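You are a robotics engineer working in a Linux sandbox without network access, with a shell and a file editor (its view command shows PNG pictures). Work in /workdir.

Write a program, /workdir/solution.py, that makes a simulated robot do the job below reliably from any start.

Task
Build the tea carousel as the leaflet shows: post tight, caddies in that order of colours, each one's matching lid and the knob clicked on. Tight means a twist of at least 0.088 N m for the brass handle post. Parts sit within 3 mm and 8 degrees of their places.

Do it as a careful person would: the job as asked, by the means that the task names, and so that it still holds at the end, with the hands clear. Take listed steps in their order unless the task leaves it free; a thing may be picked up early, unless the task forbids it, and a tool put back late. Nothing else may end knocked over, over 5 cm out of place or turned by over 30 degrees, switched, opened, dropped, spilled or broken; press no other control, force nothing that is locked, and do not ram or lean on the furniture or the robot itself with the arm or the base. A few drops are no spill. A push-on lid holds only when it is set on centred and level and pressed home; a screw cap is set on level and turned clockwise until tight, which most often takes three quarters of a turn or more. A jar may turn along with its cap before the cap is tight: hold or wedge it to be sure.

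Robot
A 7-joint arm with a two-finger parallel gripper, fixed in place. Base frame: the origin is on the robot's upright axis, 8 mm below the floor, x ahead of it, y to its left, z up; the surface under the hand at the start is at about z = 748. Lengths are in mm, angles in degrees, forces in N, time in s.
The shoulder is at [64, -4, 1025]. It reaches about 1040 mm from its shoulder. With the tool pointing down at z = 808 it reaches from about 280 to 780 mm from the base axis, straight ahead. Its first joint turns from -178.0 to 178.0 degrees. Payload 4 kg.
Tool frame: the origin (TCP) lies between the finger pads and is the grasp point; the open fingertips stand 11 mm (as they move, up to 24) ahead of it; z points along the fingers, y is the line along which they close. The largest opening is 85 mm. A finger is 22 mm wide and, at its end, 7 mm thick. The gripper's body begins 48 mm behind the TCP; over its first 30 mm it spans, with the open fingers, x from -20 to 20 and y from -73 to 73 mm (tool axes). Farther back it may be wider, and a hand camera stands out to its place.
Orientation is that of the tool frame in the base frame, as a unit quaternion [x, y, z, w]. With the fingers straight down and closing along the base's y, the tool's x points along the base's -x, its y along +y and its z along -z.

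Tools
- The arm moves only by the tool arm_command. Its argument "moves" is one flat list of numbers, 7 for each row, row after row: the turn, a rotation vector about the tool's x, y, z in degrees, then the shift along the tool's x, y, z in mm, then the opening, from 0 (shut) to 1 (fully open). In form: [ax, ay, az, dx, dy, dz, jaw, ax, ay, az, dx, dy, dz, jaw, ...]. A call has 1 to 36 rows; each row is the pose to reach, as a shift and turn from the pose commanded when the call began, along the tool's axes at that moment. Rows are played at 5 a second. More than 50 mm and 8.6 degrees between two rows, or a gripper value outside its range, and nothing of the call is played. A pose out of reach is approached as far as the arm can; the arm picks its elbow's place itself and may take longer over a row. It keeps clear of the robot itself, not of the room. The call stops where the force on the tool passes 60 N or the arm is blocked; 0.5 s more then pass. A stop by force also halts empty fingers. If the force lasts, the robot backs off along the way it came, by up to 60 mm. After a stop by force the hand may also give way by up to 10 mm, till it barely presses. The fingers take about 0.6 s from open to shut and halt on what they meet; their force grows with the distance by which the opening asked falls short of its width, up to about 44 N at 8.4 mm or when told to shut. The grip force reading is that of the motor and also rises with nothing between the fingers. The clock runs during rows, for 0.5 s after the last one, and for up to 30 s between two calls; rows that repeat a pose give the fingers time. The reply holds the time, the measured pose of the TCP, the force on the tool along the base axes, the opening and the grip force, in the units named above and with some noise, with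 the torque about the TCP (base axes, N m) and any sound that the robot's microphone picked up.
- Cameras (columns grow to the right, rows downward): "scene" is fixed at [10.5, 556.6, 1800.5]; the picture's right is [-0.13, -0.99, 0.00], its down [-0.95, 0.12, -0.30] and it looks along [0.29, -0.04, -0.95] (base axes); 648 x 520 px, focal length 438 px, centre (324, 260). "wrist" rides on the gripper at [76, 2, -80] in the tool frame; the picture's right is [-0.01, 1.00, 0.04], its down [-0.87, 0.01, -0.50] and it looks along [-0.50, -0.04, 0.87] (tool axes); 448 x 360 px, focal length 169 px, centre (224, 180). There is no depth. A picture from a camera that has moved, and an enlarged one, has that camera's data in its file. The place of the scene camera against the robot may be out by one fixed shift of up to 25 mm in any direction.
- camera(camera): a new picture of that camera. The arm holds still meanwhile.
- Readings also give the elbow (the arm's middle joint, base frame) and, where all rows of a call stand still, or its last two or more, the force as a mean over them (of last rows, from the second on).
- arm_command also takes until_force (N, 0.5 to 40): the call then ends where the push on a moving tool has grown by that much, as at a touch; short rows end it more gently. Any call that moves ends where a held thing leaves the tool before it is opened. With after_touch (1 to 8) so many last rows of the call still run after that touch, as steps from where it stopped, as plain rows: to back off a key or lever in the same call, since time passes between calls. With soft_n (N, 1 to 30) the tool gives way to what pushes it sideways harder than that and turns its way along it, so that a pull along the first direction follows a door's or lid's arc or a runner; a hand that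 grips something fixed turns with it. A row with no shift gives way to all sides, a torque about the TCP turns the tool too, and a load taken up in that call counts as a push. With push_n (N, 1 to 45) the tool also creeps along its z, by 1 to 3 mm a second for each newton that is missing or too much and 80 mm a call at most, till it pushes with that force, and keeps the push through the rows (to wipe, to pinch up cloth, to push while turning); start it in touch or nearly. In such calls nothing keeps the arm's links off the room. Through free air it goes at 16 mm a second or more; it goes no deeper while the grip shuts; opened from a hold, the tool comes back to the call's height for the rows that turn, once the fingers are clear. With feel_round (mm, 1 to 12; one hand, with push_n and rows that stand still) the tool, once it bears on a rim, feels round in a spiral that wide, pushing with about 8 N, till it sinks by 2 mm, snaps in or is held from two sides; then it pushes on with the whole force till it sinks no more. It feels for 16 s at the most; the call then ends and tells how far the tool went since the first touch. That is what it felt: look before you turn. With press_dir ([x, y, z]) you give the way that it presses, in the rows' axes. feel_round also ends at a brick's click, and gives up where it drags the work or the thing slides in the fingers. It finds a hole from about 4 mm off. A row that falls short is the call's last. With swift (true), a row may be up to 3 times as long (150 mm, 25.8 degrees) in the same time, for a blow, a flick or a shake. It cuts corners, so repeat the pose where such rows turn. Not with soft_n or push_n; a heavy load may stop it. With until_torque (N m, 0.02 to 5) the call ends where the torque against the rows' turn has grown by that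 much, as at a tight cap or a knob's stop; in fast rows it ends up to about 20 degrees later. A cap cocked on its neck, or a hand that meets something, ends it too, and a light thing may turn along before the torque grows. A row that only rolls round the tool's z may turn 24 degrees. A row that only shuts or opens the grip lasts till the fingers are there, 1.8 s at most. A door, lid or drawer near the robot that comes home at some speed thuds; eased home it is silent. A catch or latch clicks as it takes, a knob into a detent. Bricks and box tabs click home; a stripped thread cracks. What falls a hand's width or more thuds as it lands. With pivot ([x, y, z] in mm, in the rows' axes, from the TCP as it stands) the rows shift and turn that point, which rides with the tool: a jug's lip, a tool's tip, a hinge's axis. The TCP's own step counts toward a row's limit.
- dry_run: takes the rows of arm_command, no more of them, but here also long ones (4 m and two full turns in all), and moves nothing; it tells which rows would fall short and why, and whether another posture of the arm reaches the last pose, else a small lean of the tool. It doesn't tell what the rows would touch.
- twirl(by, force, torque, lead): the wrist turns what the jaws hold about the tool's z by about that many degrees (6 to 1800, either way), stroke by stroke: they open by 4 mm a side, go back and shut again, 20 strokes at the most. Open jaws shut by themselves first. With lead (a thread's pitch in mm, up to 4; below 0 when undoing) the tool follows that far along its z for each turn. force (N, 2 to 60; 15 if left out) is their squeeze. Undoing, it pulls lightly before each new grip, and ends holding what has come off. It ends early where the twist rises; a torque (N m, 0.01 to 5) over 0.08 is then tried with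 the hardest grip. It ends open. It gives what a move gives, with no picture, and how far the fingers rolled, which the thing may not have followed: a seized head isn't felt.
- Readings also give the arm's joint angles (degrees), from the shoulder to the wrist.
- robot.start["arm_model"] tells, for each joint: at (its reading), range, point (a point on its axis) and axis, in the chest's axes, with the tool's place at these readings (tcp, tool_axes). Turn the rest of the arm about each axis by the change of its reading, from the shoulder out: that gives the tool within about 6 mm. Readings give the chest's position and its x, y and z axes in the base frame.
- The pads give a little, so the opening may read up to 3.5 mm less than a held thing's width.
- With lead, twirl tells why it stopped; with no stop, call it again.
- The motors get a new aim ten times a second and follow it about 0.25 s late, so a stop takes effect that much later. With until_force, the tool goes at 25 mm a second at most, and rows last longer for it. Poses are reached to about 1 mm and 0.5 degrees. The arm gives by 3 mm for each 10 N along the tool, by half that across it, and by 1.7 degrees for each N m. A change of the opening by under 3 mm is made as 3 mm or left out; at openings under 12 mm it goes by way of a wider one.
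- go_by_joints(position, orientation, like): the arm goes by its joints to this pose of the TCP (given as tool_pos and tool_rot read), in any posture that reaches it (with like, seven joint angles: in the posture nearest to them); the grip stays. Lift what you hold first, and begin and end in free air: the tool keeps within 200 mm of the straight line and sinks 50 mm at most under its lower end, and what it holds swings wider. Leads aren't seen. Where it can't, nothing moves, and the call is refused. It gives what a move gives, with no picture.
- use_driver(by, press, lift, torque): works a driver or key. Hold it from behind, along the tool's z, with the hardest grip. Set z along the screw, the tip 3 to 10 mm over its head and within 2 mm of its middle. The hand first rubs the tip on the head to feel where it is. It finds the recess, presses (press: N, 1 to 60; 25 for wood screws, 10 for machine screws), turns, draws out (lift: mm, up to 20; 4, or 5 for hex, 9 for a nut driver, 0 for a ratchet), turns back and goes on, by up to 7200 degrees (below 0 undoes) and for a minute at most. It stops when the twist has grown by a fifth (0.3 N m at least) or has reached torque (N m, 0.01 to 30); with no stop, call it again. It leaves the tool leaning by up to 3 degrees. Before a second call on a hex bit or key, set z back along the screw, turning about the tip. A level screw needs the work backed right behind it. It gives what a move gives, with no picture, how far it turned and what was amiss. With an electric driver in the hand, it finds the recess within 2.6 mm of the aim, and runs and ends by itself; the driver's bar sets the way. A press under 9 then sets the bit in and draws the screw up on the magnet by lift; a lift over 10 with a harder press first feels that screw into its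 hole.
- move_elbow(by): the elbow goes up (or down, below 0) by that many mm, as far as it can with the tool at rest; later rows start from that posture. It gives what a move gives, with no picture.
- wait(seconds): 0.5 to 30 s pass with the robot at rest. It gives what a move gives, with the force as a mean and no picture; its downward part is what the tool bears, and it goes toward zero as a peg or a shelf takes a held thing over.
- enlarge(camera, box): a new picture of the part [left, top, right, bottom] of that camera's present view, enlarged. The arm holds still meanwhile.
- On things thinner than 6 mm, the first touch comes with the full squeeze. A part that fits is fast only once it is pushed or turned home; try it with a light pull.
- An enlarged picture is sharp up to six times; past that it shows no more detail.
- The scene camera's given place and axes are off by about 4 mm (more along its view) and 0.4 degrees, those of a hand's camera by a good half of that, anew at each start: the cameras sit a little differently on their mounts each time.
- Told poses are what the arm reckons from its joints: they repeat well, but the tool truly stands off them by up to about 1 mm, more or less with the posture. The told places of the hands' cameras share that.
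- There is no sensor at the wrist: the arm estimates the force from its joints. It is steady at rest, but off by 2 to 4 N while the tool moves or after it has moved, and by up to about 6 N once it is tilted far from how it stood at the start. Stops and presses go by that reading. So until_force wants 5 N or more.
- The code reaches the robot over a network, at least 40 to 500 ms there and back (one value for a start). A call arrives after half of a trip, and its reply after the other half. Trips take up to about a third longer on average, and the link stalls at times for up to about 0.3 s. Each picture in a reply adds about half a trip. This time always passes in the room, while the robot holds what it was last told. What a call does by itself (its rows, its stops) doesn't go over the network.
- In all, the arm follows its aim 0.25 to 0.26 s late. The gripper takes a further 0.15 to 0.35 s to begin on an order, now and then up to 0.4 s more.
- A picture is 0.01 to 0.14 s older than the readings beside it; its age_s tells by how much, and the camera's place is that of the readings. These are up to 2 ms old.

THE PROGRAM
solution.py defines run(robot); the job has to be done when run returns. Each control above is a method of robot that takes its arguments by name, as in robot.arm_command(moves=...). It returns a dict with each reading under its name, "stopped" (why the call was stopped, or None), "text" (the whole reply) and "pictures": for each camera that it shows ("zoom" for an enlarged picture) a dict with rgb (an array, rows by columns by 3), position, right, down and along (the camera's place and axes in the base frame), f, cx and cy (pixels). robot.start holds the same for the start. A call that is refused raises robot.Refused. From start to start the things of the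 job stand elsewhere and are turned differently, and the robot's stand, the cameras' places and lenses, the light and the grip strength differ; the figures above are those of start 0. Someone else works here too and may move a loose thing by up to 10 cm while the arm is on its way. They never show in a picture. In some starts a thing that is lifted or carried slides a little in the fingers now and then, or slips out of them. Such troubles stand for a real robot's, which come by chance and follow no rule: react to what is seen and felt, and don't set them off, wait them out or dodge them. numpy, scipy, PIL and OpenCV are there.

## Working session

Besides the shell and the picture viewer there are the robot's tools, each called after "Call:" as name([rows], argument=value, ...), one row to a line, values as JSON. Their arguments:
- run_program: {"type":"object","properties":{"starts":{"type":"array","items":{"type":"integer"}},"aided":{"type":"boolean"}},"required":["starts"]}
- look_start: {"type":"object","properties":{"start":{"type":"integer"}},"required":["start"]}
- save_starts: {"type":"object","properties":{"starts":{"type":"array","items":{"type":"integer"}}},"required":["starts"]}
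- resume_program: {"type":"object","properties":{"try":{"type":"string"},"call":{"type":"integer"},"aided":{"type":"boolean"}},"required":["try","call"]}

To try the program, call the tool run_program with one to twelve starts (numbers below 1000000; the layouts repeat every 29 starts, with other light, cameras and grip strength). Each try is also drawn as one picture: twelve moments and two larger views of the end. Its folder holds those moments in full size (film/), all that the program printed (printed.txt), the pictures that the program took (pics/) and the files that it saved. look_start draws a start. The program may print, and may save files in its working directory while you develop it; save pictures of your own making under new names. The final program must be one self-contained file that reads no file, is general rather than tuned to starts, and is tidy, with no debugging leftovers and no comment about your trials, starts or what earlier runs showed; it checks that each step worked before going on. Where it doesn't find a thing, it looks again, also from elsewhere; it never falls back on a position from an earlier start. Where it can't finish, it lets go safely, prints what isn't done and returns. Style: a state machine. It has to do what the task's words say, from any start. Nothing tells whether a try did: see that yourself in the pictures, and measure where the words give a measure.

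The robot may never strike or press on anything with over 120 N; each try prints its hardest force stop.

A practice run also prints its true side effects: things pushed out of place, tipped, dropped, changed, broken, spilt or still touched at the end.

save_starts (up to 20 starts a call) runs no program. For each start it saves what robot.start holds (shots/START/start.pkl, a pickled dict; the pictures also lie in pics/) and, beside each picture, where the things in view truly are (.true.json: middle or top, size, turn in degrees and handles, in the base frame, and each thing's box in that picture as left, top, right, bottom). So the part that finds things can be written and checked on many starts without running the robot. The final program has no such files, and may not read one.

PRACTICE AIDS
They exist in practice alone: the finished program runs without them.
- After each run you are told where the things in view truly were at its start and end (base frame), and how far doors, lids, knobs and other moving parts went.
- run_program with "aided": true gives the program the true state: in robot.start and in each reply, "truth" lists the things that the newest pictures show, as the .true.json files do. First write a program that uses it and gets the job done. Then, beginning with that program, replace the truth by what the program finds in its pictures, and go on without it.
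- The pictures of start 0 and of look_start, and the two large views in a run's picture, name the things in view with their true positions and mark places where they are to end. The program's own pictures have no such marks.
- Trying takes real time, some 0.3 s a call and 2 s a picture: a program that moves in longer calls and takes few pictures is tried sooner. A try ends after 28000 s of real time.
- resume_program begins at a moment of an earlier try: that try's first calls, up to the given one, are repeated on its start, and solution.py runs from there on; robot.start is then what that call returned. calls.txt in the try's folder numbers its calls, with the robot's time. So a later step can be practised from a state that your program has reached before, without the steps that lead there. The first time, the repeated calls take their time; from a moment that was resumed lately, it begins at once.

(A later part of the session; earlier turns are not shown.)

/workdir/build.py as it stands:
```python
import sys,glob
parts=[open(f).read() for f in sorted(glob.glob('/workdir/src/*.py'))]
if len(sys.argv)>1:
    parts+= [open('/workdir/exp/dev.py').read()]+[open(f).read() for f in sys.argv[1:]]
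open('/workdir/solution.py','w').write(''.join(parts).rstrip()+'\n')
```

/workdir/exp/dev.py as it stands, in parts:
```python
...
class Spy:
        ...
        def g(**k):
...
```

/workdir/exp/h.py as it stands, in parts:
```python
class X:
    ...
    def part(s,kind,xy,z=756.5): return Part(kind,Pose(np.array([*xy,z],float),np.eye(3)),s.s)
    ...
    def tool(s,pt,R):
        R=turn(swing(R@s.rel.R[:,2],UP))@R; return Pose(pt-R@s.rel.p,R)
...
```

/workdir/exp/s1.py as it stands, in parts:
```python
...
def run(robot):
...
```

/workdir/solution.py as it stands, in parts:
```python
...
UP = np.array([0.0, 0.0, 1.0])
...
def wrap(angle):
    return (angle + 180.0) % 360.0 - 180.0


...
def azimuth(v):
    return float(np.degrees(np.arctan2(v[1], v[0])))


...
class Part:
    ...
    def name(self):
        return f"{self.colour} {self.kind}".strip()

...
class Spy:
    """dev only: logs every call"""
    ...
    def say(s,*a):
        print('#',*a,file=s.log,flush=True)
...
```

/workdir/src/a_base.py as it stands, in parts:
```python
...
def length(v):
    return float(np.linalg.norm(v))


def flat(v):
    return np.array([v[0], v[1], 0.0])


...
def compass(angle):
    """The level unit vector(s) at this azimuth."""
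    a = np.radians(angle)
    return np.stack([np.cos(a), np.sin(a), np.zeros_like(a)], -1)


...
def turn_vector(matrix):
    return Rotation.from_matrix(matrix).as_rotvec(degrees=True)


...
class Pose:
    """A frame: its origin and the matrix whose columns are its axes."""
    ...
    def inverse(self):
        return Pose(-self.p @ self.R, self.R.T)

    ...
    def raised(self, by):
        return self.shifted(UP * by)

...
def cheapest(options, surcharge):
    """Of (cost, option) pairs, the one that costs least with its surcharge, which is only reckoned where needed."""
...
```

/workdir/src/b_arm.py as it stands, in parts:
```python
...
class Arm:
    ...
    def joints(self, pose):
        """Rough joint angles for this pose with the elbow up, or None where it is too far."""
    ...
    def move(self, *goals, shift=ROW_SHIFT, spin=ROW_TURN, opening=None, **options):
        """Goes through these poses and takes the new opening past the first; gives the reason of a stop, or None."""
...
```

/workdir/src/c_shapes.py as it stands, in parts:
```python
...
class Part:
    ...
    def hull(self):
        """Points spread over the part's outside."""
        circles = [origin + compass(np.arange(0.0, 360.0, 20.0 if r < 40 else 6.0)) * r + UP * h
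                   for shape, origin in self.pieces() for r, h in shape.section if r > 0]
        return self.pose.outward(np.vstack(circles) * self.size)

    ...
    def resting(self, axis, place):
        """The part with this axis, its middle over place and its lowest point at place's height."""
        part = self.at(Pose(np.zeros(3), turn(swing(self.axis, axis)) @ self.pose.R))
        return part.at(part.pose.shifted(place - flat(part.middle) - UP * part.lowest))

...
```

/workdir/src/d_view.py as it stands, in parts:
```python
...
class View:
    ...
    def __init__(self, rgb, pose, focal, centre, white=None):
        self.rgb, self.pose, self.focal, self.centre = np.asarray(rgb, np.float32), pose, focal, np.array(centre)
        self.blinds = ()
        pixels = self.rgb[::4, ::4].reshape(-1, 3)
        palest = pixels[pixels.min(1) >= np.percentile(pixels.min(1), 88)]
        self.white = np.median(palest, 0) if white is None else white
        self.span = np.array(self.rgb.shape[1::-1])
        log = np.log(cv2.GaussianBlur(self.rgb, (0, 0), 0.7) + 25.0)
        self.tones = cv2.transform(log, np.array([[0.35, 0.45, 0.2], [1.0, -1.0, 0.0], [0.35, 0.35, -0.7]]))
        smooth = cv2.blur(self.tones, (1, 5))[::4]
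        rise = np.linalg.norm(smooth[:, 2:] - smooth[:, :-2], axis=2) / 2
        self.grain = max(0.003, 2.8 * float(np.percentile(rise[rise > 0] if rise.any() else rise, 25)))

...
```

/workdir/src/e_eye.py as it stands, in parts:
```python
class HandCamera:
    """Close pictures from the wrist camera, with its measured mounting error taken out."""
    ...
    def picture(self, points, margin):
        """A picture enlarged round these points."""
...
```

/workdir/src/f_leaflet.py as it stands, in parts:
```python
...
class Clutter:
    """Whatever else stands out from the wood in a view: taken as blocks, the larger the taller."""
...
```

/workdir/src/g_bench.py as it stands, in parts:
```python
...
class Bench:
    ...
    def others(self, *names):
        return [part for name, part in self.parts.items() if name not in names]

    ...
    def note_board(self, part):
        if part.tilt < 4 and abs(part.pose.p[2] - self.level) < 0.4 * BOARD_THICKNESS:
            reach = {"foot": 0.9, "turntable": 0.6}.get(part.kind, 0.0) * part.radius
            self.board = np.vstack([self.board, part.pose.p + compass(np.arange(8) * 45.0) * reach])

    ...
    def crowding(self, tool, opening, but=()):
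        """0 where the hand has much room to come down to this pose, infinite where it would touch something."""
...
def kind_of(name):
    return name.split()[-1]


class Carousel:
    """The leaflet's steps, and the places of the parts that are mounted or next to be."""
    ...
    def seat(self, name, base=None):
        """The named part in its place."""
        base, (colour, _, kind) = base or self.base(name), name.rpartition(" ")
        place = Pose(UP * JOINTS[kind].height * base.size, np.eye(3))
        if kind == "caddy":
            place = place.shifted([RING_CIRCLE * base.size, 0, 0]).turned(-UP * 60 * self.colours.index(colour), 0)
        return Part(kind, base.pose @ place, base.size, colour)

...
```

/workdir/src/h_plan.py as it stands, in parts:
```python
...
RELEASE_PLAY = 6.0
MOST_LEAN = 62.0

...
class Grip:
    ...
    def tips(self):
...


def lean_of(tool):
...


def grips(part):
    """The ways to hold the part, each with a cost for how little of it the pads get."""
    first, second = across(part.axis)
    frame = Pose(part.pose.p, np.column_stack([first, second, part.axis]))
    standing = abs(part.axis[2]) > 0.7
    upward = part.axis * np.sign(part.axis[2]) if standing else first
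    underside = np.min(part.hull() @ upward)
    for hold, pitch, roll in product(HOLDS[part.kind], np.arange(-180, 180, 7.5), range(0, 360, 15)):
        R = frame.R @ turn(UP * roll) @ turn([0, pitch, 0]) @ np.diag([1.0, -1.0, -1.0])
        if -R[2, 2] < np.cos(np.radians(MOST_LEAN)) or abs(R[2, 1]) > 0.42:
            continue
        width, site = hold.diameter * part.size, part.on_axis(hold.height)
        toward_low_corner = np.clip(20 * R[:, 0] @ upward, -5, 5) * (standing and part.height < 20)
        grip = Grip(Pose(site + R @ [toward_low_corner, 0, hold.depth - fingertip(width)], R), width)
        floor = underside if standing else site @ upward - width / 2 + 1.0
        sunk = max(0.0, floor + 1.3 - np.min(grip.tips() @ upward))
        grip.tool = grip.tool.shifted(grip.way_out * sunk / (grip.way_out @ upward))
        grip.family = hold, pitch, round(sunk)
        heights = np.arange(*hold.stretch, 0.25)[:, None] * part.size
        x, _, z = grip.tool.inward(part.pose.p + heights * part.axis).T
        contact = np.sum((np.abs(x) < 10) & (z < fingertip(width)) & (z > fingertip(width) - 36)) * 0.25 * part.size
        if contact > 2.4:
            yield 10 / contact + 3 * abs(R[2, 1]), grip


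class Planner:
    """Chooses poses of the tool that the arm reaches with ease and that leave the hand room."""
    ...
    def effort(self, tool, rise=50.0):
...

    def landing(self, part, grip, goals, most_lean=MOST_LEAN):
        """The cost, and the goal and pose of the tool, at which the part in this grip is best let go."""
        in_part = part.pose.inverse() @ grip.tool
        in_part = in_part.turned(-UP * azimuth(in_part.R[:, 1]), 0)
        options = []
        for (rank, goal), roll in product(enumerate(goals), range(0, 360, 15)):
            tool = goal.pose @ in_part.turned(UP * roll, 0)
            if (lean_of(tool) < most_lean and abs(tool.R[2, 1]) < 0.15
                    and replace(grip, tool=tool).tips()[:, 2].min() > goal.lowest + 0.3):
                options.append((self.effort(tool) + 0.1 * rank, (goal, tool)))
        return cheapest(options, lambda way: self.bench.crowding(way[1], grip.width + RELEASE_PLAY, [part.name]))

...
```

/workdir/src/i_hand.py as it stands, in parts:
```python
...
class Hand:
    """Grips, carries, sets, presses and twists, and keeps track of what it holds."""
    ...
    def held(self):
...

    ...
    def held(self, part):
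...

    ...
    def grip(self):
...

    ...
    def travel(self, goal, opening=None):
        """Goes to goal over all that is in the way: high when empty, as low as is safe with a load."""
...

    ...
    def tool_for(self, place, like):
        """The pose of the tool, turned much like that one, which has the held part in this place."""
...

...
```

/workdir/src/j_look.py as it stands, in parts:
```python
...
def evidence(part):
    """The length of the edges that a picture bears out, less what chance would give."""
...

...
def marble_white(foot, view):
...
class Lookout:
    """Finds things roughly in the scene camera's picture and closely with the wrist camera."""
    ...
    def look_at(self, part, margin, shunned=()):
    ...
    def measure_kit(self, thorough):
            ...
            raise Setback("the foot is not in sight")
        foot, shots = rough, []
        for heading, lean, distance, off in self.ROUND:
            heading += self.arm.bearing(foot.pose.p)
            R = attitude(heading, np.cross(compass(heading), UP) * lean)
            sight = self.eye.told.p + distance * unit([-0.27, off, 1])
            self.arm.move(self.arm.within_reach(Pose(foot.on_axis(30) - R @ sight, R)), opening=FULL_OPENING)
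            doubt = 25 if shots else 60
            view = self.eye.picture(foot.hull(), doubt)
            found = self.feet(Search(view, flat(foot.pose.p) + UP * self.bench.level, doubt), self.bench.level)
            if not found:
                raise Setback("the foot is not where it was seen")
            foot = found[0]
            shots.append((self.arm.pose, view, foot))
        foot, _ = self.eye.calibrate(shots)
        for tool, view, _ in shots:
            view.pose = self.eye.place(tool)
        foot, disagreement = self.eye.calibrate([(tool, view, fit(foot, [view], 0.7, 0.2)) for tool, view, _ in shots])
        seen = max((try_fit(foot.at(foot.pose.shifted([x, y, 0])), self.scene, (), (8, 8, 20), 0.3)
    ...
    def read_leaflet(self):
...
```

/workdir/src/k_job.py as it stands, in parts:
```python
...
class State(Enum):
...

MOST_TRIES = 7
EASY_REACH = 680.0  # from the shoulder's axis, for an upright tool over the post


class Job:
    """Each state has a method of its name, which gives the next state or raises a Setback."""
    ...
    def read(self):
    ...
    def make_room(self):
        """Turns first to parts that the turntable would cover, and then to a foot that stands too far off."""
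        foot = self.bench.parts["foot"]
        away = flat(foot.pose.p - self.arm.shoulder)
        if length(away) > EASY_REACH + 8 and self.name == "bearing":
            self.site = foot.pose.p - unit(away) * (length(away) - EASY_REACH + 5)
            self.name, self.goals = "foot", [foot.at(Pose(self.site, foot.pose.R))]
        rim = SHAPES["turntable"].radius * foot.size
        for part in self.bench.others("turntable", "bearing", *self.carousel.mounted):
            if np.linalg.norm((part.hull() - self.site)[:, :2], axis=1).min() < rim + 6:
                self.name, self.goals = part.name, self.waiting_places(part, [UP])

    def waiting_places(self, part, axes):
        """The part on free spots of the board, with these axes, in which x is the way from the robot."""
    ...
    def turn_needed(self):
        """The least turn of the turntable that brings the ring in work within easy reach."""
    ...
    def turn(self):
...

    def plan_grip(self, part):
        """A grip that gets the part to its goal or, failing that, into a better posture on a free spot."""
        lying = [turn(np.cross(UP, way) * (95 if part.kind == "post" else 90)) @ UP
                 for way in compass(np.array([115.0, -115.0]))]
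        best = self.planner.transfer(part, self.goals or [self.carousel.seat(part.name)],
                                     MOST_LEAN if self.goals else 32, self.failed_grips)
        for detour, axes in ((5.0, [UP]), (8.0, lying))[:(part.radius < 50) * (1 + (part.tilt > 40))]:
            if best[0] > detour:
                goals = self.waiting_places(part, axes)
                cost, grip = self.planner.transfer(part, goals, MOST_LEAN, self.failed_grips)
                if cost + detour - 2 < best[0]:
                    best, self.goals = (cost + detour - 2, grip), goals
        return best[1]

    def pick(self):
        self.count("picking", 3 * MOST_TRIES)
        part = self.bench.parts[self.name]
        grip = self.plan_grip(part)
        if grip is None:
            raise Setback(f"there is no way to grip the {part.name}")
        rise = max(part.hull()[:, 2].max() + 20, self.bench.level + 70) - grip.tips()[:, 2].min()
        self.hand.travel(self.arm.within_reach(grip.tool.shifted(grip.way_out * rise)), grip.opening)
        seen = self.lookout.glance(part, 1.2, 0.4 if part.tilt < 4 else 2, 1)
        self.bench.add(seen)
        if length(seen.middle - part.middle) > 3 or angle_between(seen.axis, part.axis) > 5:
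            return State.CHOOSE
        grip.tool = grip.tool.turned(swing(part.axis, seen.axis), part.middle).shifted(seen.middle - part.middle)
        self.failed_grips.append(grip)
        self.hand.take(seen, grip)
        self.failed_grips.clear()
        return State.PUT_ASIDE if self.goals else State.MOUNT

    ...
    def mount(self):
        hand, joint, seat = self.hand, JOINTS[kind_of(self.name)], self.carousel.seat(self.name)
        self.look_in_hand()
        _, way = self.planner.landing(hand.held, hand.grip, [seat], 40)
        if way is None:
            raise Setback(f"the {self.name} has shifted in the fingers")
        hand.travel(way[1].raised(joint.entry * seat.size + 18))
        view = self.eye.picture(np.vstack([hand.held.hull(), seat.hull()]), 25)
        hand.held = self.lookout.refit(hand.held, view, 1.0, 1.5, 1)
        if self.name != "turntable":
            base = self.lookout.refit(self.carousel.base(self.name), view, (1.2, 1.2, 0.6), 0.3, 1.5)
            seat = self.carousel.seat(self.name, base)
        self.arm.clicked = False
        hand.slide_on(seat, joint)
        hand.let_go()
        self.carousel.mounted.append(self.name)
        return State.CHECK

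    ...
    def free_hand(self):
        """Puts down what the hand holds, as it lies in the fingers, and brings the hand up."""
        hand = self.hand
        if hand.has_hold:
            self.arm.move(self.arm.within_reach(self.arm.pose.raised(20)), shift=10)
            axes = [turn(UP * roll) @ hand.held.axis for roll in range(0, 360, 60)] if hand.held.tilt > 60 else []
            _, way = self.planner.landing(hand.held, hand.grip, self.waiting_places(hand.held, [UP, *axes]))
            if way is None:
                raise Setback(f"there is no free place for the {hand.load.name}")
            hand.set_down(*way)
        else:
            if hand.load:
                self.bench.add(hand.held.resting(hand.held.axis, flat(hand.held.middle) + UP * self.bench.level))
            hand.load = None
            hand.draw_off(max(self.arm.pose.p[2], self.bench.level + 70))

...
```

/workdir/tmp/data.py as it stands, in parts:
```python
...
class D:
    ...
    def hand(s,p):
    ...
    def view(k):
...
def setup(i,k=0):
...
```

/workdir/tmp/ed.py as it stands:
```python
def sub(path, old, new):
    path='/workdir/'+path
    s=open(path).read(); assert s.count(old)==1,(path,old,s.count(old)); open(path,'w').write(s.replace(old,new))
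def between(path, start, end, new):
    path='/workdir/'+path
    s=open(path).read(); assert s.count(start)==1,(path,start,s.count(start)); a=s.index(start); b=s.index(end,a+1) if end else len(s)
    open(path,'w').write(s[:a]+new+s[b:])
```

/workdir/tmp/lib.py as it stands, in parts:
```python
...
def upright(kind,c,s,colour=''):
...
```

```bash
cd /workdir && python3 - <<'EOF'
exec(open('/workdir/tmp/ed.py').read())
sub('src/j_look.py','''            view = self.eye.picture(foot.hull(), doubt)
''','''            view = self.eye.picture(foot.hull(), doubt)
            view.white = marble_white(foot, view)
''')
sub('src/d_view.py','np.percentile(pixels.min(1), 88)','np.percentile(pixels.min(1), 92)')
EOF
cat > tmp/mock.py <<'EOF'
# planner/state-machine dry test: perfect arm, perfect eyes
exec(open('/workdir/tmp/data.py').read())
import time
class Ref(Exception): pass
class Robot:
    Refused=Ref
    def __init__(s,i):
        s.start=pickle.load(open(f'/workdir/shots/{i}/start.pkl','rb')); s.pose=Pose(np.array(s.start['tool_pos']),Rotation.from_quat(s.start['tool_rot']).as_matrix()); s.w=85; s.t=0; s.job=None; s.bad=0; s.want=0
    def camera(s,camera): return s.start
    def arm_command(s,moves,**k):
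        m=np.reshape(moves,(-1,7)); assert len(m)<=36; last=Pose(np.zeros(3),np.eye(3))
        for r in m:
            p=Pose(r[3:6],turn(r[:3])); tv=turn_vector(last.R.T@p.R)
            if length(p.p-last.p)>50 or length(tv)>(24 if length(tv[:2])<1e-6 else 8.6): print('  !row too long',length(p.p-last.p),length(tv))
            last=p; q=s.job.arm.joints(s.pose@p)
            if q is None or not (q[3]<143 and 5<q[5]<116 and abs(q[4])<150 and abs(q[6])<170): s.bad+=1; s.why=q
        s.pose=s.pose@last; s.w=max(m[-1,6]*85,s.want if m[-1,6]==0 else 0); s.t+=len(m)*.2+.9
        q=s.job.arm.joints(s.pose)
        return {'stopped':None,'text':'','tool_pos':s.pose.p,'tool_rot':Rotation.from_matrix(s.pose.R).as_quat(),'gripper_width':s.w,'force':[0,0,0],'moment':[0,0,0],'joint angles':q if q is not None else np.zeros(7)}
co=Hand.close_on
def close_on(s,grip,name): s.arm.robot.want=grip.width; co(s,grip,name)
Hand.close_on=close_on
lg=Hand.let_go
def let_go(s): lg(s); s.arm.robot.want=0
Hand.let_go=let_go
def set_down(s,goal,tool): s.travel(tool.raised(25)); s.arm.move(tool); s.let_go()
Hand.set_down=set_down
def slide_on(s,seat,joint): s.arm.move(s.tool_for(seat,s.arm.pose))
Hand.slide_on=slide_on
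ph=Hand.press_home
def press_home(s,p): ph(s,p); s.arm.clicked=True
Hand.press_home=press_home
ti=Hand.tighten
Hand.tighten=lambda s,p:ti(s,p)+.3
Lookout.glance=lambda s,p,*a:p
Lookout.refit=lambda s,p,*a:p
HandCamera.picture=lambda s,*a:1
def follow(s,c): assert s.look_at(c.anchor,1); c.follow(c.anchor)
Lookout.follow=follow
def register(s,p):
    if not s.look_at(p,1): print('  !no viewpoint',p.name)
    s.bench.add(p); s.bench.note_board(p)
Lookout.register=register
Job.is_seated=lambda s,n:True
def tw(s): s.k=getattr(s,'k',0)+1; return s.k>4
Job.turntable_went_along=tw
pg=Job.plan_grip; tr=Planner.transfer; ld=Planner.landing; costs=[]
def transfer(s,*a): r=tr(s,*a); costs.append(round(r[0],1)); return r
Planner.transfer=transfer
def plan_grip(s,p):
    costs.clear(); t=time.time(); g=pg(s,p); t=time.time()-t
    print(f"{p.colour[:3]}{p.kind[:3].upper()}{'' if p.tilt<4 else round(p.tilt)}",'/'.join(map(str,costs))+(f' l{lean_of(g.tool):.0f}' if g and lean_of(g.tool)>3 else '')+(f' {t:.0f}s' if t>6 else '')+(' aside' if s.goals else ''),end=', '); return g
Job.plan_grip=plan_grip
tu=Job.turn
def turn_(s): print('T',s.turn_needed(),end=', '); return tu(s)
Job.turn=turn_
for i in map(int,sys.argv[1:]):
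    T,foot,v,known=setup(i); r=Robot(i); J=r.job=Job(r); t0=time.time()
    def measure():
        L=J.lookout; L.scene=v; L.middle,L.size,J.bench.level=foot.pose.p,foot.size,foot.pose.p[2]; J.bench.add(foot); J.bench.note_board(foot)
        J.carousel=Carousel(J.bench,L.read_leaflet())
        for n,t in T.items():
            if n not in [k.name for k in known]: print('(added',n,end=') '); known.append(upright(kind_of(n),t['centre'],foot.size,n.rpartition(' ')[0]))
        for k in known[1:]:
            if k.tilt<8 and T.get(k.name,{'tilt':0})['tilt']<4: k=k.resting(UP,flat(k.middle)+UP*(foot.pose.p[2]-8.7*(k.lowest<foot.pose.p[2]-4.5)))
            J.bench.add(k)
        for k in J.bench.others('foot'): L.register(k)
        J.bench.clutter=Clutter(v,L.middle-UP*9,[J.bench.leaflet,*J.bench.others()]); return State.CHOOSE
    J.measure=measure; J.search=lambda:State.RETIRE
    print('\n==',i,end=' '); J.run(); print('sim',round(r.t),'cpu',round(time.time()-t0),'bad',r.bad,r.bad and r.why is not None and r.why.round(),flush=True)
EOF
export OMP_NUM_THREADS=1; timeout 550 python3 tmp/mock.py 0
```

```text
== 0 (added red caddy) BEA 4.7, TUR 1.7 l8, POS91 inf/6.2/1.2 aside, POS95 inf/4.3 l43 aside, POS 1.1, The post took a twist of 0.30 N m.
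KNO 2.2 l7, greCAD 1.8 l7, T 40, yelCAD 2.0 l7, T 60, redCAD 2.0 l8, T 60, blaCAD 2.0 l7, T 60, whiCAD 2.0 l7, T 60, bluCAD 3.9 l15, T 60, greLID 4.2 l8, T 60, yelLID 5.1/1.6 aside, yelLID 5.1/1.6 aside, yelLID 5.1/1.6 aside, yelLID 5.1/1.6 aside, yelLID 5.1/1.6 aside, yelLID 5.1/1.6 aside, yelLID 5.1/1.6 aside, yelLID 5.1/1.6 aside, yelLID 5.1/1.6 aside, yelLID 5.1/1.6 aside, yelLID 5.1/1.6 aside, yelLID 5.1/1.6 aside, yelLID 5.1/1.6 aside, yelLID 5.1/1.6 aside, yelLID 5.1/1.6 aside, yelLID 5.1/1.6 aside, yelLID 5.1/1.6 aside, yelLID 5.1/1.6 aside, yelLID 5.1/1.6 aside, yelLID 5.1/1.6 aside, yelLID 5.1/1.6 aside, Setback in PICK (yellow lid): no headway with picking
Setback in PICK (yellow lid): no headway with picking
Setback in PICK (yellow lid): no headway with picking
Setback in PICK (yellow lid): no headway with picking
Setback in PICK (yellow lid): no headway with picking
Setback in PICK (yellow lid): no headway with picking
Setback in PICK (yellow lid): no headway with picking
Not done: yellow lid, red lid, black lid, white lid, blue lid
sim 1244 cpu 119 bad 0 0
```

```bash
cd /workdir && python3 - <<'EOF'
exec(open('/workdir/tmp/ed.py').read())
between('src/k_job.py','    def plan_grip','    def pick','''    def plan_grip(self, part):
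        """A grip that gets the part to its goal or, where that is much easier, into a better posture on a free spot."""
        if self.goals:
            return self.planner.transfer(part, self.goals, failed=self.failed_grips)[1]
        aim = [self.carousel.seat(part.name)], MOUNTING_LEAN
        best, grip = self.planner.transfer(part, *aim, self.failed_grips)
        lying = [turn(np.cross(UP, way) * (95 if part.kind == "post" else 90)) @ UP
                 for way in compass(np.array([115.0, -115.0]))]
        detours = [] if part.kind == "turntable" else [[UP]] if part.tilt < 40 else [[UP], lying]
        for count, axes in enumerate(detours, 1):
            goals = self.waiting_places(part, axes)
            if goals and best > DETOUR * count + 2:
                cost, other = self.planner.transfer(part, goals, failed=self.failed_grips)
                if other:
                    goal = self.planner.landing(part, other, goals)[1][0]
                    self.bench.add(goal)
                    cost = max(cost, min(self.planner.transfer(goal, *aim)[0], 15)) + DETOUR * count
                    self.bench.add(part)
                if cost < best:
                    best, grip, self.goals = cost, other, goals
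            aim = goals, MOST_LEAN
        return grip

''')
sub('src/k_job.py','MOST_TRIES = 7\n','MOST_TRIES = 7\nMOUNTING_LEAN = 32.0\nDETOUR = 2.0  # what it costs to put a part down and grip it anew\n')
sub('src/k_job.py','[seat], 40)','[seat], MOUNTING_LEAN + 8)')
EOF
timeout 570 bash -c 'export OMP_NUM_THREADS=1; (python3 tmp/mock.py 0 1 3 > tmp/o1 2>&1 & python3 tmp/mock.py 7 8 15 > tmp/o2 2>&1; wait)'; cat tmp/o1 tmp/o2
```

```text
== 0 (added red caddy) Traceback (most recent call last):
  File "/workdir/tmp/mock.py", line 70, in <module>
    print('\n==',i,end=' '); J.run(); print('sim',round(r.t),'cpu',round(time.time()-t0),'bad',r.bad,r.bad and r.why is not None and r.why.round(),flush=True)
                             ~~~~~^^
  File "/workdir/src/k_job.py", line 52, in run
    state = getattr(self, state.name.lower())()
  File "/workdir/src/k_job.py", line 185, in pick
    grip = self.plan_grip(part)
  File "/workdir/tmp/mock.py", line 51, in plan_grip
    costs.clear(); t=time.time(); g=pg(s,p); t=time.time()-t
                                    ~~^^^^^
  File "/workdir/src/k_job.py", line 171, in plan_grip
    cost, other = self.planner.transfer(part, goals, failed=self.failed_grips)
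                  ~~~~~~~~~~~~~~~~~~~~~^^^^^^^^^^^^^^^^^^^^^^^^^^^^^^^^^^^^^^^
TypeError: transfer() got an unexpected keyword argument 'failed'

== 7 Traceback (most recent call last):
  File "/workdir/tmp/mock.py", line 70, in <module>
    print('\n==',i,end=' '); J.run(); print('sim',round(r.t),'cpu',round(time.time()-t0),'bad',r.bad,r.bad and r.why is not None and r.why.round(),flush=True)
                             ~~~~~^^
  File "/workdir/src/k_job.py", line 52, in run
    state = getattr(self, state.name.lower())()
  File "/workdir/src/k_job.py", line 185, in pick
    grip = self.plan_grip(part)
  File "/workdir/tmp/mock.py", line 51, in plan_grip
    costs.clear(); t=time.time(); g=pg(s,p); t=time.time()-t
                                    ~~^^^^^
  File "/workdir/src/k_job.py", line 162, in plan_grip
    return self.planner.transfer(part, self.goals, failed=self.failed_grips)[1]
           ~~~~~~~~~~~~~~~~~~~~~^^^^^^^^^^^^^^^^^^^^^^^^^^^^^^^^^^^^^^^^^^^^
TypeError: transfer() got an unexpected keyword argument 'failed'
```

```bash
cd /workdir && sed -i 's/def transfer(s,\*a): r=tr(s,\*a)/def transfer(s,*a,**k): r=tr(s,*a,**k)/; s/^import time$/import time; MOST_TRIES=2/' tmp/mock.py && timeout 570 bash -c 'export OMP_NUM_THREADS=1; (python3 tmp/mock.py 0 1 3 > tmp/o1 2>&1 & python3 tmp/mock.py 7 8 15 > tmp/o2 2>&1; wait)'; cat tmp/o1 tmp/o2
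```

```text
== 0 (added red caddy) BEA 4.7/2.4/4.8, TUR 1.7 l8, POS91 inf/6.2/1.1/1.2/4.3 l34 6s aside, POS 1.1, The post took a twist of 0.30 N m.
KNO 2.2 l7, greCAD 1.8 l7, T 40, yelCAD 2.0 l7, T 60, redCAD 2.0 l8, T 60, blaCAD 2.0 l7, T 60, whiCAD 2.0 l7, T 60, bluCAD 3.9 l15, T 60, greLID 4.2/1.9/4.1 l8, T 60, yelLID 5.1/1.6/5.1 l7, T 60, redLID 5.1/1.6/5.1 l8, T 60, blaLID 5.1/1.6/5.1 l8, T 60, whiLID 5.1/1.8/5.1 l8, T 60, bluLID 5.7/1.9/5.6 l23, The carousel is built.
sim 1046 cpu 99 bad 0 0

== 1 greCAD 1.0 aside, BEA 4.5/2.1/4.5 l8, TUR 1.5 l8, POS88 inf/4.5/1.0/1.3/4.5 l28 8s aside, POS 1.0, The post took a twist of 0.30 N m.
KNO 2.0, greCAD 1.7 l8, yelCAD 1.9 l7, redCAD 1.9 l8, blaCAD 1.7 l7, whiCAD15 1.9, T -60, bluCAD 3.1 l15, greLID 4.1/1.6/3.8 l7, yelLID 4.3/1.8/4.2 l23, redLID 4.2/1.5/4.2 l22, blaLID 4.3/1.5/4.3 l15, T -60, whiLID 4.2/1.6/4.2 l23, bluLID 5.5/3.0/4.8 l30, The carousel is built.
sim 852 cpu 99 bad 0 0

== 3 BEA 5.4/3.1/4.6 l15, TUR 2.2 l22, POS94 inf/4.3/1.1/1.2/4.3 l42 8s aside, POS 1.1, The post took a twist of 0.30 N m.
KNO 2.0, greCAD72 inf/inf/1.6/3.7 l18 aside, greCAD90 4.4/3.7/1.9 l60 7s, T 30, yelCAD 2.0 l7, T 60, redCAD 2.0 l7, T 60, blaCAD 2.0 l7, T 60, whiCAD 2.0 l8, T 60, bluCAD 3.8 l7, T 60, greLID 4.0/1.6/4.0 l7, T 60, yelLID 5.0/1.7/5.0 l8, T 60, redLID 5.1/1.9/5.0 l15, T 60, blaLID 5.0/1.6/5.0 l7, T 60, whiLID 5.1/1.6/5.0 l15, T 60, bluLID 5.5/1.7/5.4 l22, The carousel is built.
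sim 1094 cpu 106 bad 0 0

== 7 greCAD 1.1 aside, BEA15 5.1/2.9/4.2, TUR 1.5, POS95 inf/inf/1.3/4.2 aside, POS95 inf/4.2/1.0/1.2/4.2 l42 8s aside, POS 1.0, The post took a twist of 0.30 N m.
KNO 2.0, greCAD 1.8 l8, yelCAD 2.0 l7, redCAD89 inf/inf/1.4/3.6 l8 aside, redCAD90 4.7/3.6/1.8 l60 7s, blaCAD 1.8 l7, whiCAD 1.8 l8, T -40, bluCAD 3.5 l15, greLID 3.9 l7, yelLID 4.8/1.6/4.7 l7, redLID 4.4/1.7/4.4 l22, blaLID18 5.3/2.4/4.7 l12, T -60, whiLID20 4.9/1.9/4.4 l3, bluLID 5.2/1.5/5.2 l22, The carousel is built.
sim 951 cpu 105 bad 0 0

== 8 POS95 7.5 l38 aside, yelCAD 1.0 aside, BEA 4.7/2.6/4.4, TUR 1.8 l15, POS 1.0, The post took a twist of 0.30 N m.
KNO 2.0, redCAD89 inf/inf/2.0/3.7 l16 aside, redCAD90 4.3/3.7/1.7 l60 7s, T 60, yelCAD 1.9 l7, T 60, greCAD 2.6 l15, T 60, blaCAD 1.9 l7, T 60, whiCAD89 inf/inf/2.4/3.7 l15 aside, whiCAD90 5.1/3.7/1.9 l60 7s, T 60, bluCAD 3.4 l15, T 60, redLID 3.9 l7, T 60, yelLID 4.7/1.6/4.7 l7, T 60, greLID 4.7/1.5/4.7 l7, T 60, blaLID 4.7/1.5/4.7 l7, T 60, whiLID11 4.9/1.6/4.7 l18, T 60, bluLID 5.1/1.5/5.1 l22, The carousel is built.
sim 1156 cpu 114 bad 0 0

== 15 POS95 7.7 l38 aside, redCAD 1.0 aside, FOO 1.2 l8 aside, BEA 5.4/2.4/5.3 l8, TUR 2.1 l23, POS 1.0 l7, The post took a twist of 0.30 N m.
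KNO 1.9 l7, T 20, redCAD 1.7 l8, T 60, yelCAD 1.8, T 60, bluCAD 1.8, T 60, blaCAD5 1.8 l5, T 60, whiCAD 2.3 l15, T 60, greCAD21 3.1 l7, T 60, redLID 3.7, T 60, yelLID 4.2/1.5/4.1 l7, T 60, bluLID 4.1/1.5/4.1 l7, T 60, blaLID17 4.7/1.8/4.1 l6, T 60, whiLID 4.1/1.6/4.1 l7, T 60, greLID 4.9/1.9/4.7 l23, The carousel is built.
sim 1157 cpu 87 bad 0 0
```

```bash
cd /workdir && python3 - <<'EOF'
exec(open('/workdir/tmp/ed.py').read())
sub('src/h_plan.py','MOST_LEAN = 62.0','MOST_LEAN = 56.0')
sub('src/h_plan.py','yield 10 / contact + 3 * abs(R[2, 1]), grip','yield 10 / contact + 3 * abs(R[2, 1]) + 3 * abs(R[:, 0] @ upward) * standing, grip')
between('src/h_plan.py','            if (lean_of(tool) < most_lean','    def transfer','''            if lean_of(tool) < most_lean and abs(tool.R[2, 1]) < 0.2 and tip_height(goal, tool) > -2.5:
                options.append((self.effort(tool) + 0.1 * rank, (goal, tool)))
        return cheapest(options, lambda way: self.bench.crowding(way[1].raised(max(0, 6 - tip_height(*way))),
                                                                 grip.width + RELEASE_PLAY, [part.name]))

''')
sub('src/h_plan.py','''        in_part = part.pose.inverse() @ grip.tool
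''','''        def tip_height(goal, tool):
            return replace(grip, tool=tool).tips()[:, 2].min() - goal.lowest

        in_part = part.pose.inverse() @ grip.tool
''')
sub('src/k_job.py','''        lying = [turn(np.cross(UP, way) * (95 if part.kind == "post" else 90)) @ UP
                 for way in compass(np.array([115.0, -115.0]))]
''','')
sub('src/k_job.py','else [[UP], lying]','else [[UP], lying_axes(part)]')
sub('src/k_job.py','part.name, self.waiting_places(part, [UP])','part.name, self.waiting_places(part, [UP] if part.tilt < 40 else lying_axes(part))')
sub('src/k_job.py','''            axes = [turn(UP * roll) @ hand.held.axis for roll in range(0, 360, 60)] if hand.held.tilt > 60 else []
            _, way = self.planner.landing(hand.held, hand.grip, self.waiting_places(hand.held, [UP, *axes]))
''','''            places = self.waiting_places(hand.held, [UP, *lying_axes(hand.held), -UP])
            _, way = self.planner.landing(hand.held, hand.grip, places)
''')
sub('src/h_plan.py','def grips(part):','''def lying_axes(part):
    """How a lying part is easiest to stand up: nearly across x, the way from the robot."""
    return [turn(compass(way + 90.0) * (95 if part.kind == "post" else 90)) @ UP for way in (115, -115)]


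def grips(part):''')
EOF
cat > exp/full.py <<'EOF'
def _pk(p): return (p.kind,p.pose.p,p.pose.R,p.size,p.colour,p.quality)
def _d(p): return f'{p.name} {p.pose.p.round(1).tolist()} t{p.tilt:.1f} q{p.quality:.2f} e{evidence(p):.0f}'
def run(robot):
    robot=Spy(robot); say=robot.say; J=Job(robot); dump=[]; t0=time.time()
    pic=HandCamera.picture
    def picture(s,*a): v=pic(s,*a); v.n=robot.n; return v
    HandCamera.picture=picture
    def note(what,g,view,res,extra=None):
        dump.append(dict(what=what,n=view.n,guess=_pk(g),res=res and _pk(res),error=J.eye.error,white=view.white,level=J.bench.level,bench=[_pk(p) for p in J.bench.others()],held=J.hand.load and _pk(J.hand.held),extra=extra))
    def truth(p):
        c=[(length(np.array(t['centre'])-p.middle),n,t) for n,t in robot.truth.items()]
        if not c: return ''
        d,n,t=min(c,key=lambda x:x[0]); return f"| {n} {(p.middle-t['centre']).round(1).tolist()} t{t['tilt']}" if d<40 else '| nothing'
    idf=Lookout.identify
    def identify(s,g,view): r=idf(s,g,view); note('id',g,view,r); say('id',view.n,f'g{g.quality:.2f} t{g.tilt:.0f} ->',_d(r),'d',round(length(r.middle-g.middle),1),truth(r)); return r
    Lookout.identify=identify
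    rf=Lookout.refit
    def refit(s,g,view,*a):
        try: r=rf(s,g,view,*a)
        except Setback: note('refit',g,view,None,a); say('refit',view.n,'FAILED',g.name); raise
        note('refit',g,view,r,a); say('refit',view.n,_d(r),'d',(r.pose.p-g.pose.p).round(1).tolist(),truth(r)); return r
    Lookout.refit=refit
    fo=Lookout.follow
    def follow(s,c):
        a=c.anchor; fo(s,c); b=c.anchor; say('follow',robot.n,_d(b),'d',(b.pose.p-a.pose.p).round(1).tolist(),'spin',round(wrap(azimuth(b.pose.R[:,0])-azimuth(a.pose.R[:,0])),1),truth(b))
    Lookout.follow=follow
    tr=Planner.transfer
    def transfer(s,*a,**k): r=tr(s,*a,**k); say('plan',round(r[0],1),r[1] and (r[1].family[1:],round(lean_of(r[1].tool)),round(r[1].opening))); return r
    Planner.transfer=transfer
    for st in State:
        if st is State.END: continue
        def wrap_(st=st,f=getattr(J,st.name.lower())):
            def g():
                say('STATE',st.name,J.name,'n',robot.n,'t',robot.last['t'],'real',round(time.time()-t0))
                if DEV_STOP(J,st) and st is not State.RETIRE: return State.RETIRE
                try: return f()
                except Setback as e: say('SETBACK',st.name,J.name,e); raise
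            return g
        setattr(J,st.name.lower(),wrap_())
    try: J.run()
    except Exception: traceback.print_exc(); say(traceback.format_exc())
    finally: pickle.dump(dump,open('dump.pkl','wb')); say('END real',round(time.time()-t0))
def DEV_STOP(J,st): return sum(v for k,v in J.tries.items() if isinstance(k,str))>=6
EOF
cat > exp/stop1.py <<'EOF'
def DEV_STOP(J,st): return sum(v for k,v in J.tries.items() if isinstance(k,str))>=3 or len(J.done)>=6
EOF
python3 build.py exp/full.py exp/stop1.py && python3 -m pyflakes solution.py 2>&1 | head; python3 -c "import solution"
```

```text
python3.13: No module named pyflakes
```

Call:
run_program(starts=[0,1], aided=true)

```text
start 0: the program ran to its end; ended at 767 s after 315 calls; force stops 0; side effects: none; picture: runs/014_start0/film.png
truly, at the start (base frame, mm): marble carousel foot middle [368.0, 583.0, 797.0], turned -176.0 degrees; steel bearing middle [19.0, 633.0, 761.0], turned 129.0 degrees; wooden turntable middle [153.0, 723.0, 778.0], turned 165.0 degrees; red tea caddy middle [671.0, 335.0, 776.0], turned -25.0 degrees; yellow tea caddy middle [258.0, 384.0, 785.0], turned 28.0 degrees; green tea caddy middle [482.0, 267.0, 785.0], turned 81.0 degrees; blue tea caddy middle [536.0, 324.0, 785.0], turned -169.0 degrees; white tea caddy middle [445.0, 149.0, 776.0], turned -165.0 degrees; black tea caddy middle [494.0, 522.0, 785.0], turned 54.0 degrees; brass handle post middle [72.0, 581.0, 768.0], turned 57.0 degrees; wooden knob middle [146.0, 520.0, 771.0], turned 82.0 degrees; red caddy lid middle [403.0, 326.0, 764.0], turned -16.0 degrees; yellow caddy lid middle [175.0, 433.0, 764.0], turned 35.0 degrees; green caddy lid middle [284.0, 307.0, 764.0], turned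 60.0 degrees; blue caddy lid middle [417.0, 465.0, 764.0], turned 115.0 degrees; white caddy lid middle [327.0, 300.0, 764.0], turned 21.0 degrees
truly, at the end (base frame, mm): wooden turntable middle [370.0, 589.0, 804.0], turned -74.0 degrees; red tea caddy middle [671.0, 335.0, 776.0], turned -25.0 degrees; yellow tea caddy middle [313.0, 603.0, 819.0], turned -16.0 degrees; green tea caddy middle [330.0, 547.0, 819.0], turned -141.0 degrees; blue tea caddy middle [536.0, 324.0, 785.0], turned -169.0 degrees; white tea caddy middle [445.0, 149.0, 776.0], turned -165.0 degrees; black tea caddy middle [494.0, 522.0, 785.0], turned 54.0 degrees; brass handle post middle [369.0, 589.0, 863.0], turned -70.0 degrees; wooden knob middle [369.0, 589.0, 906.0], turned 90.0 degrees; red caddy lid middle [404.0, 326.0, 764.0], turned -16.0 degrees; yellow caddy lid middle [175.0, 433.0, 764.0], turned 35.0 degrees; green caddy lid middle [284.0, 307.0, 764.0], turned 60.0 degrees; blue caddy lid middle [417.0, 465.0, 764.0], turned 115.0 degrees; white caddy lid middle [327.0, 300.0, 764.0], turned 21.0 degrees; black caddy lid middle [345.0, 415.0, 764.0], turned -177.0 degrees; tea carousel board middle [288.0, 522.0, 752.0], turned -46.0 degrees
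Colours, clockwise from above: green, yellow, red, black, white, blue
The post took a twist of 0.28 N m.
Setback in PICK (yellow caddy): the yellow caddy is not where it was expected
Not done: red caddy, black caddy, white caddy, blue caddy, green lid, yellow lid, red lid, black lid, white lid, blue lid

start 1: the program ran to its end; ended at 204 s after 88 calls; force stops 0; side effects: none; picture: runs/014_start1/film.png
truly, at the start (base frame, mm): marble carousel foot middle [558.0, 206.0, 803.0], turned -87.0 degrees; steel bearing middle [432.0, 581.0, 753.0], turned 100.0 degrees; wooden turntable middle [623.0, 419.0, 780.0], turned -55.0 degrees; red tea caddy middle [675.0, -31.0, 789.0], turned -8.0 degrees; yellow tea caddy middle [625.0, -189.0, 780.0], turned -97.0 degrees; green tea caddy middle [672.0, 200.0, 789.0], turned 96.0 degrees; blue tea caddy middle [394.0, -58.0, 789.0], turned -80.0 degrees; white tea caddy middle [714.0, -97.0, 785.0], turned 84.0 degrees; black tea caddy middle [671.0, 76.0, 789.0], turned -119.0 degrees; brass handle post middle [388.0, 456.0, 767.0], turned 82.0 degrees; wooden knob middle [416.0, 280.0, 774.0], turned 87.0 degrees; red caddy lid middle [424.0, -206.0, 757.0], turned -88.0 degrees; yellow caddy lid middle [512.0, 71.0, 765.0], turned -170.0 degrees; green caddy lid middle [412.0, -131.0, 765.0], turned 72.0 degrees; blue caddy lid middle [416.0, 155.0, 765.0], turned -61.0 degrees; white caddy lid middle [426.0, 62.0, 765.0], turned 148.0 degrees
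truly, at the end (base frame, mm): marble carousel foot middle [558.0, 206.0, 803.0], turned -87.0 degrees; steel bearing middle [432.0, 581.0, 753.0], turned 100.0 degrees; wooden turntable middle [623.0, 419.0, 780.0], turned -55.0 degrees; red tea caddy middle [675.0, -31.0, 789.0], turned -8.0 degrees; yellow tea caddy middle [625.0, -189.0, 780.0], turned -97.0 degrees; green tea caddy middle [528.0, -75.0, 789.0], turned 23.0 degrees; blue tea caddy middle [394.0, -58.0, 789.0], turned -80.0 degrees; white tea caddy middle [714.0, -97.0, 785.0], turned 84.0 degrees; black tea caddy middle [671.0, 76.0, 789.0], turned -119.0 degrees; brass handle post middle [388.0, 453.0, 767.0], turned 86.0 degrees; wooden knob middle [416.0, 280.0, 774.0], turned 87.0 degrees; red caddy lid middle [424.0, -206.0, 757.0], turned -88.0 degrees; yellow caddy lid middle [512.0, 71.0, 765.0], turned -170.0 degrees; green caddy lid middle [412.0, -131.0, 765.0], turned 72.0 degrees; blue caddy lid middle [416.0, 155.0, 765.0], turned -61.0 degrees; white caddy lid middle [426.0, 62.0, 765.0], turned 148.0 degrees
Colours, clockwise from above: green, yellow, red, black, white, blue
Setback in PUT_ASIDE (green caddy): the green caddy is not where it was expected
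Setback in RECOVER (green caddy): something is in the way of the green caddy
Setback in RECOVER (green caddy): something is in the way of the green caddy
Not done: bearing, turntable, post, knob, green caddy, yellow caddy, red caddy, black caddy, white caddy, blue caddy, green lid, yellow lid, red lid, black lid, white lid, blue lid
```

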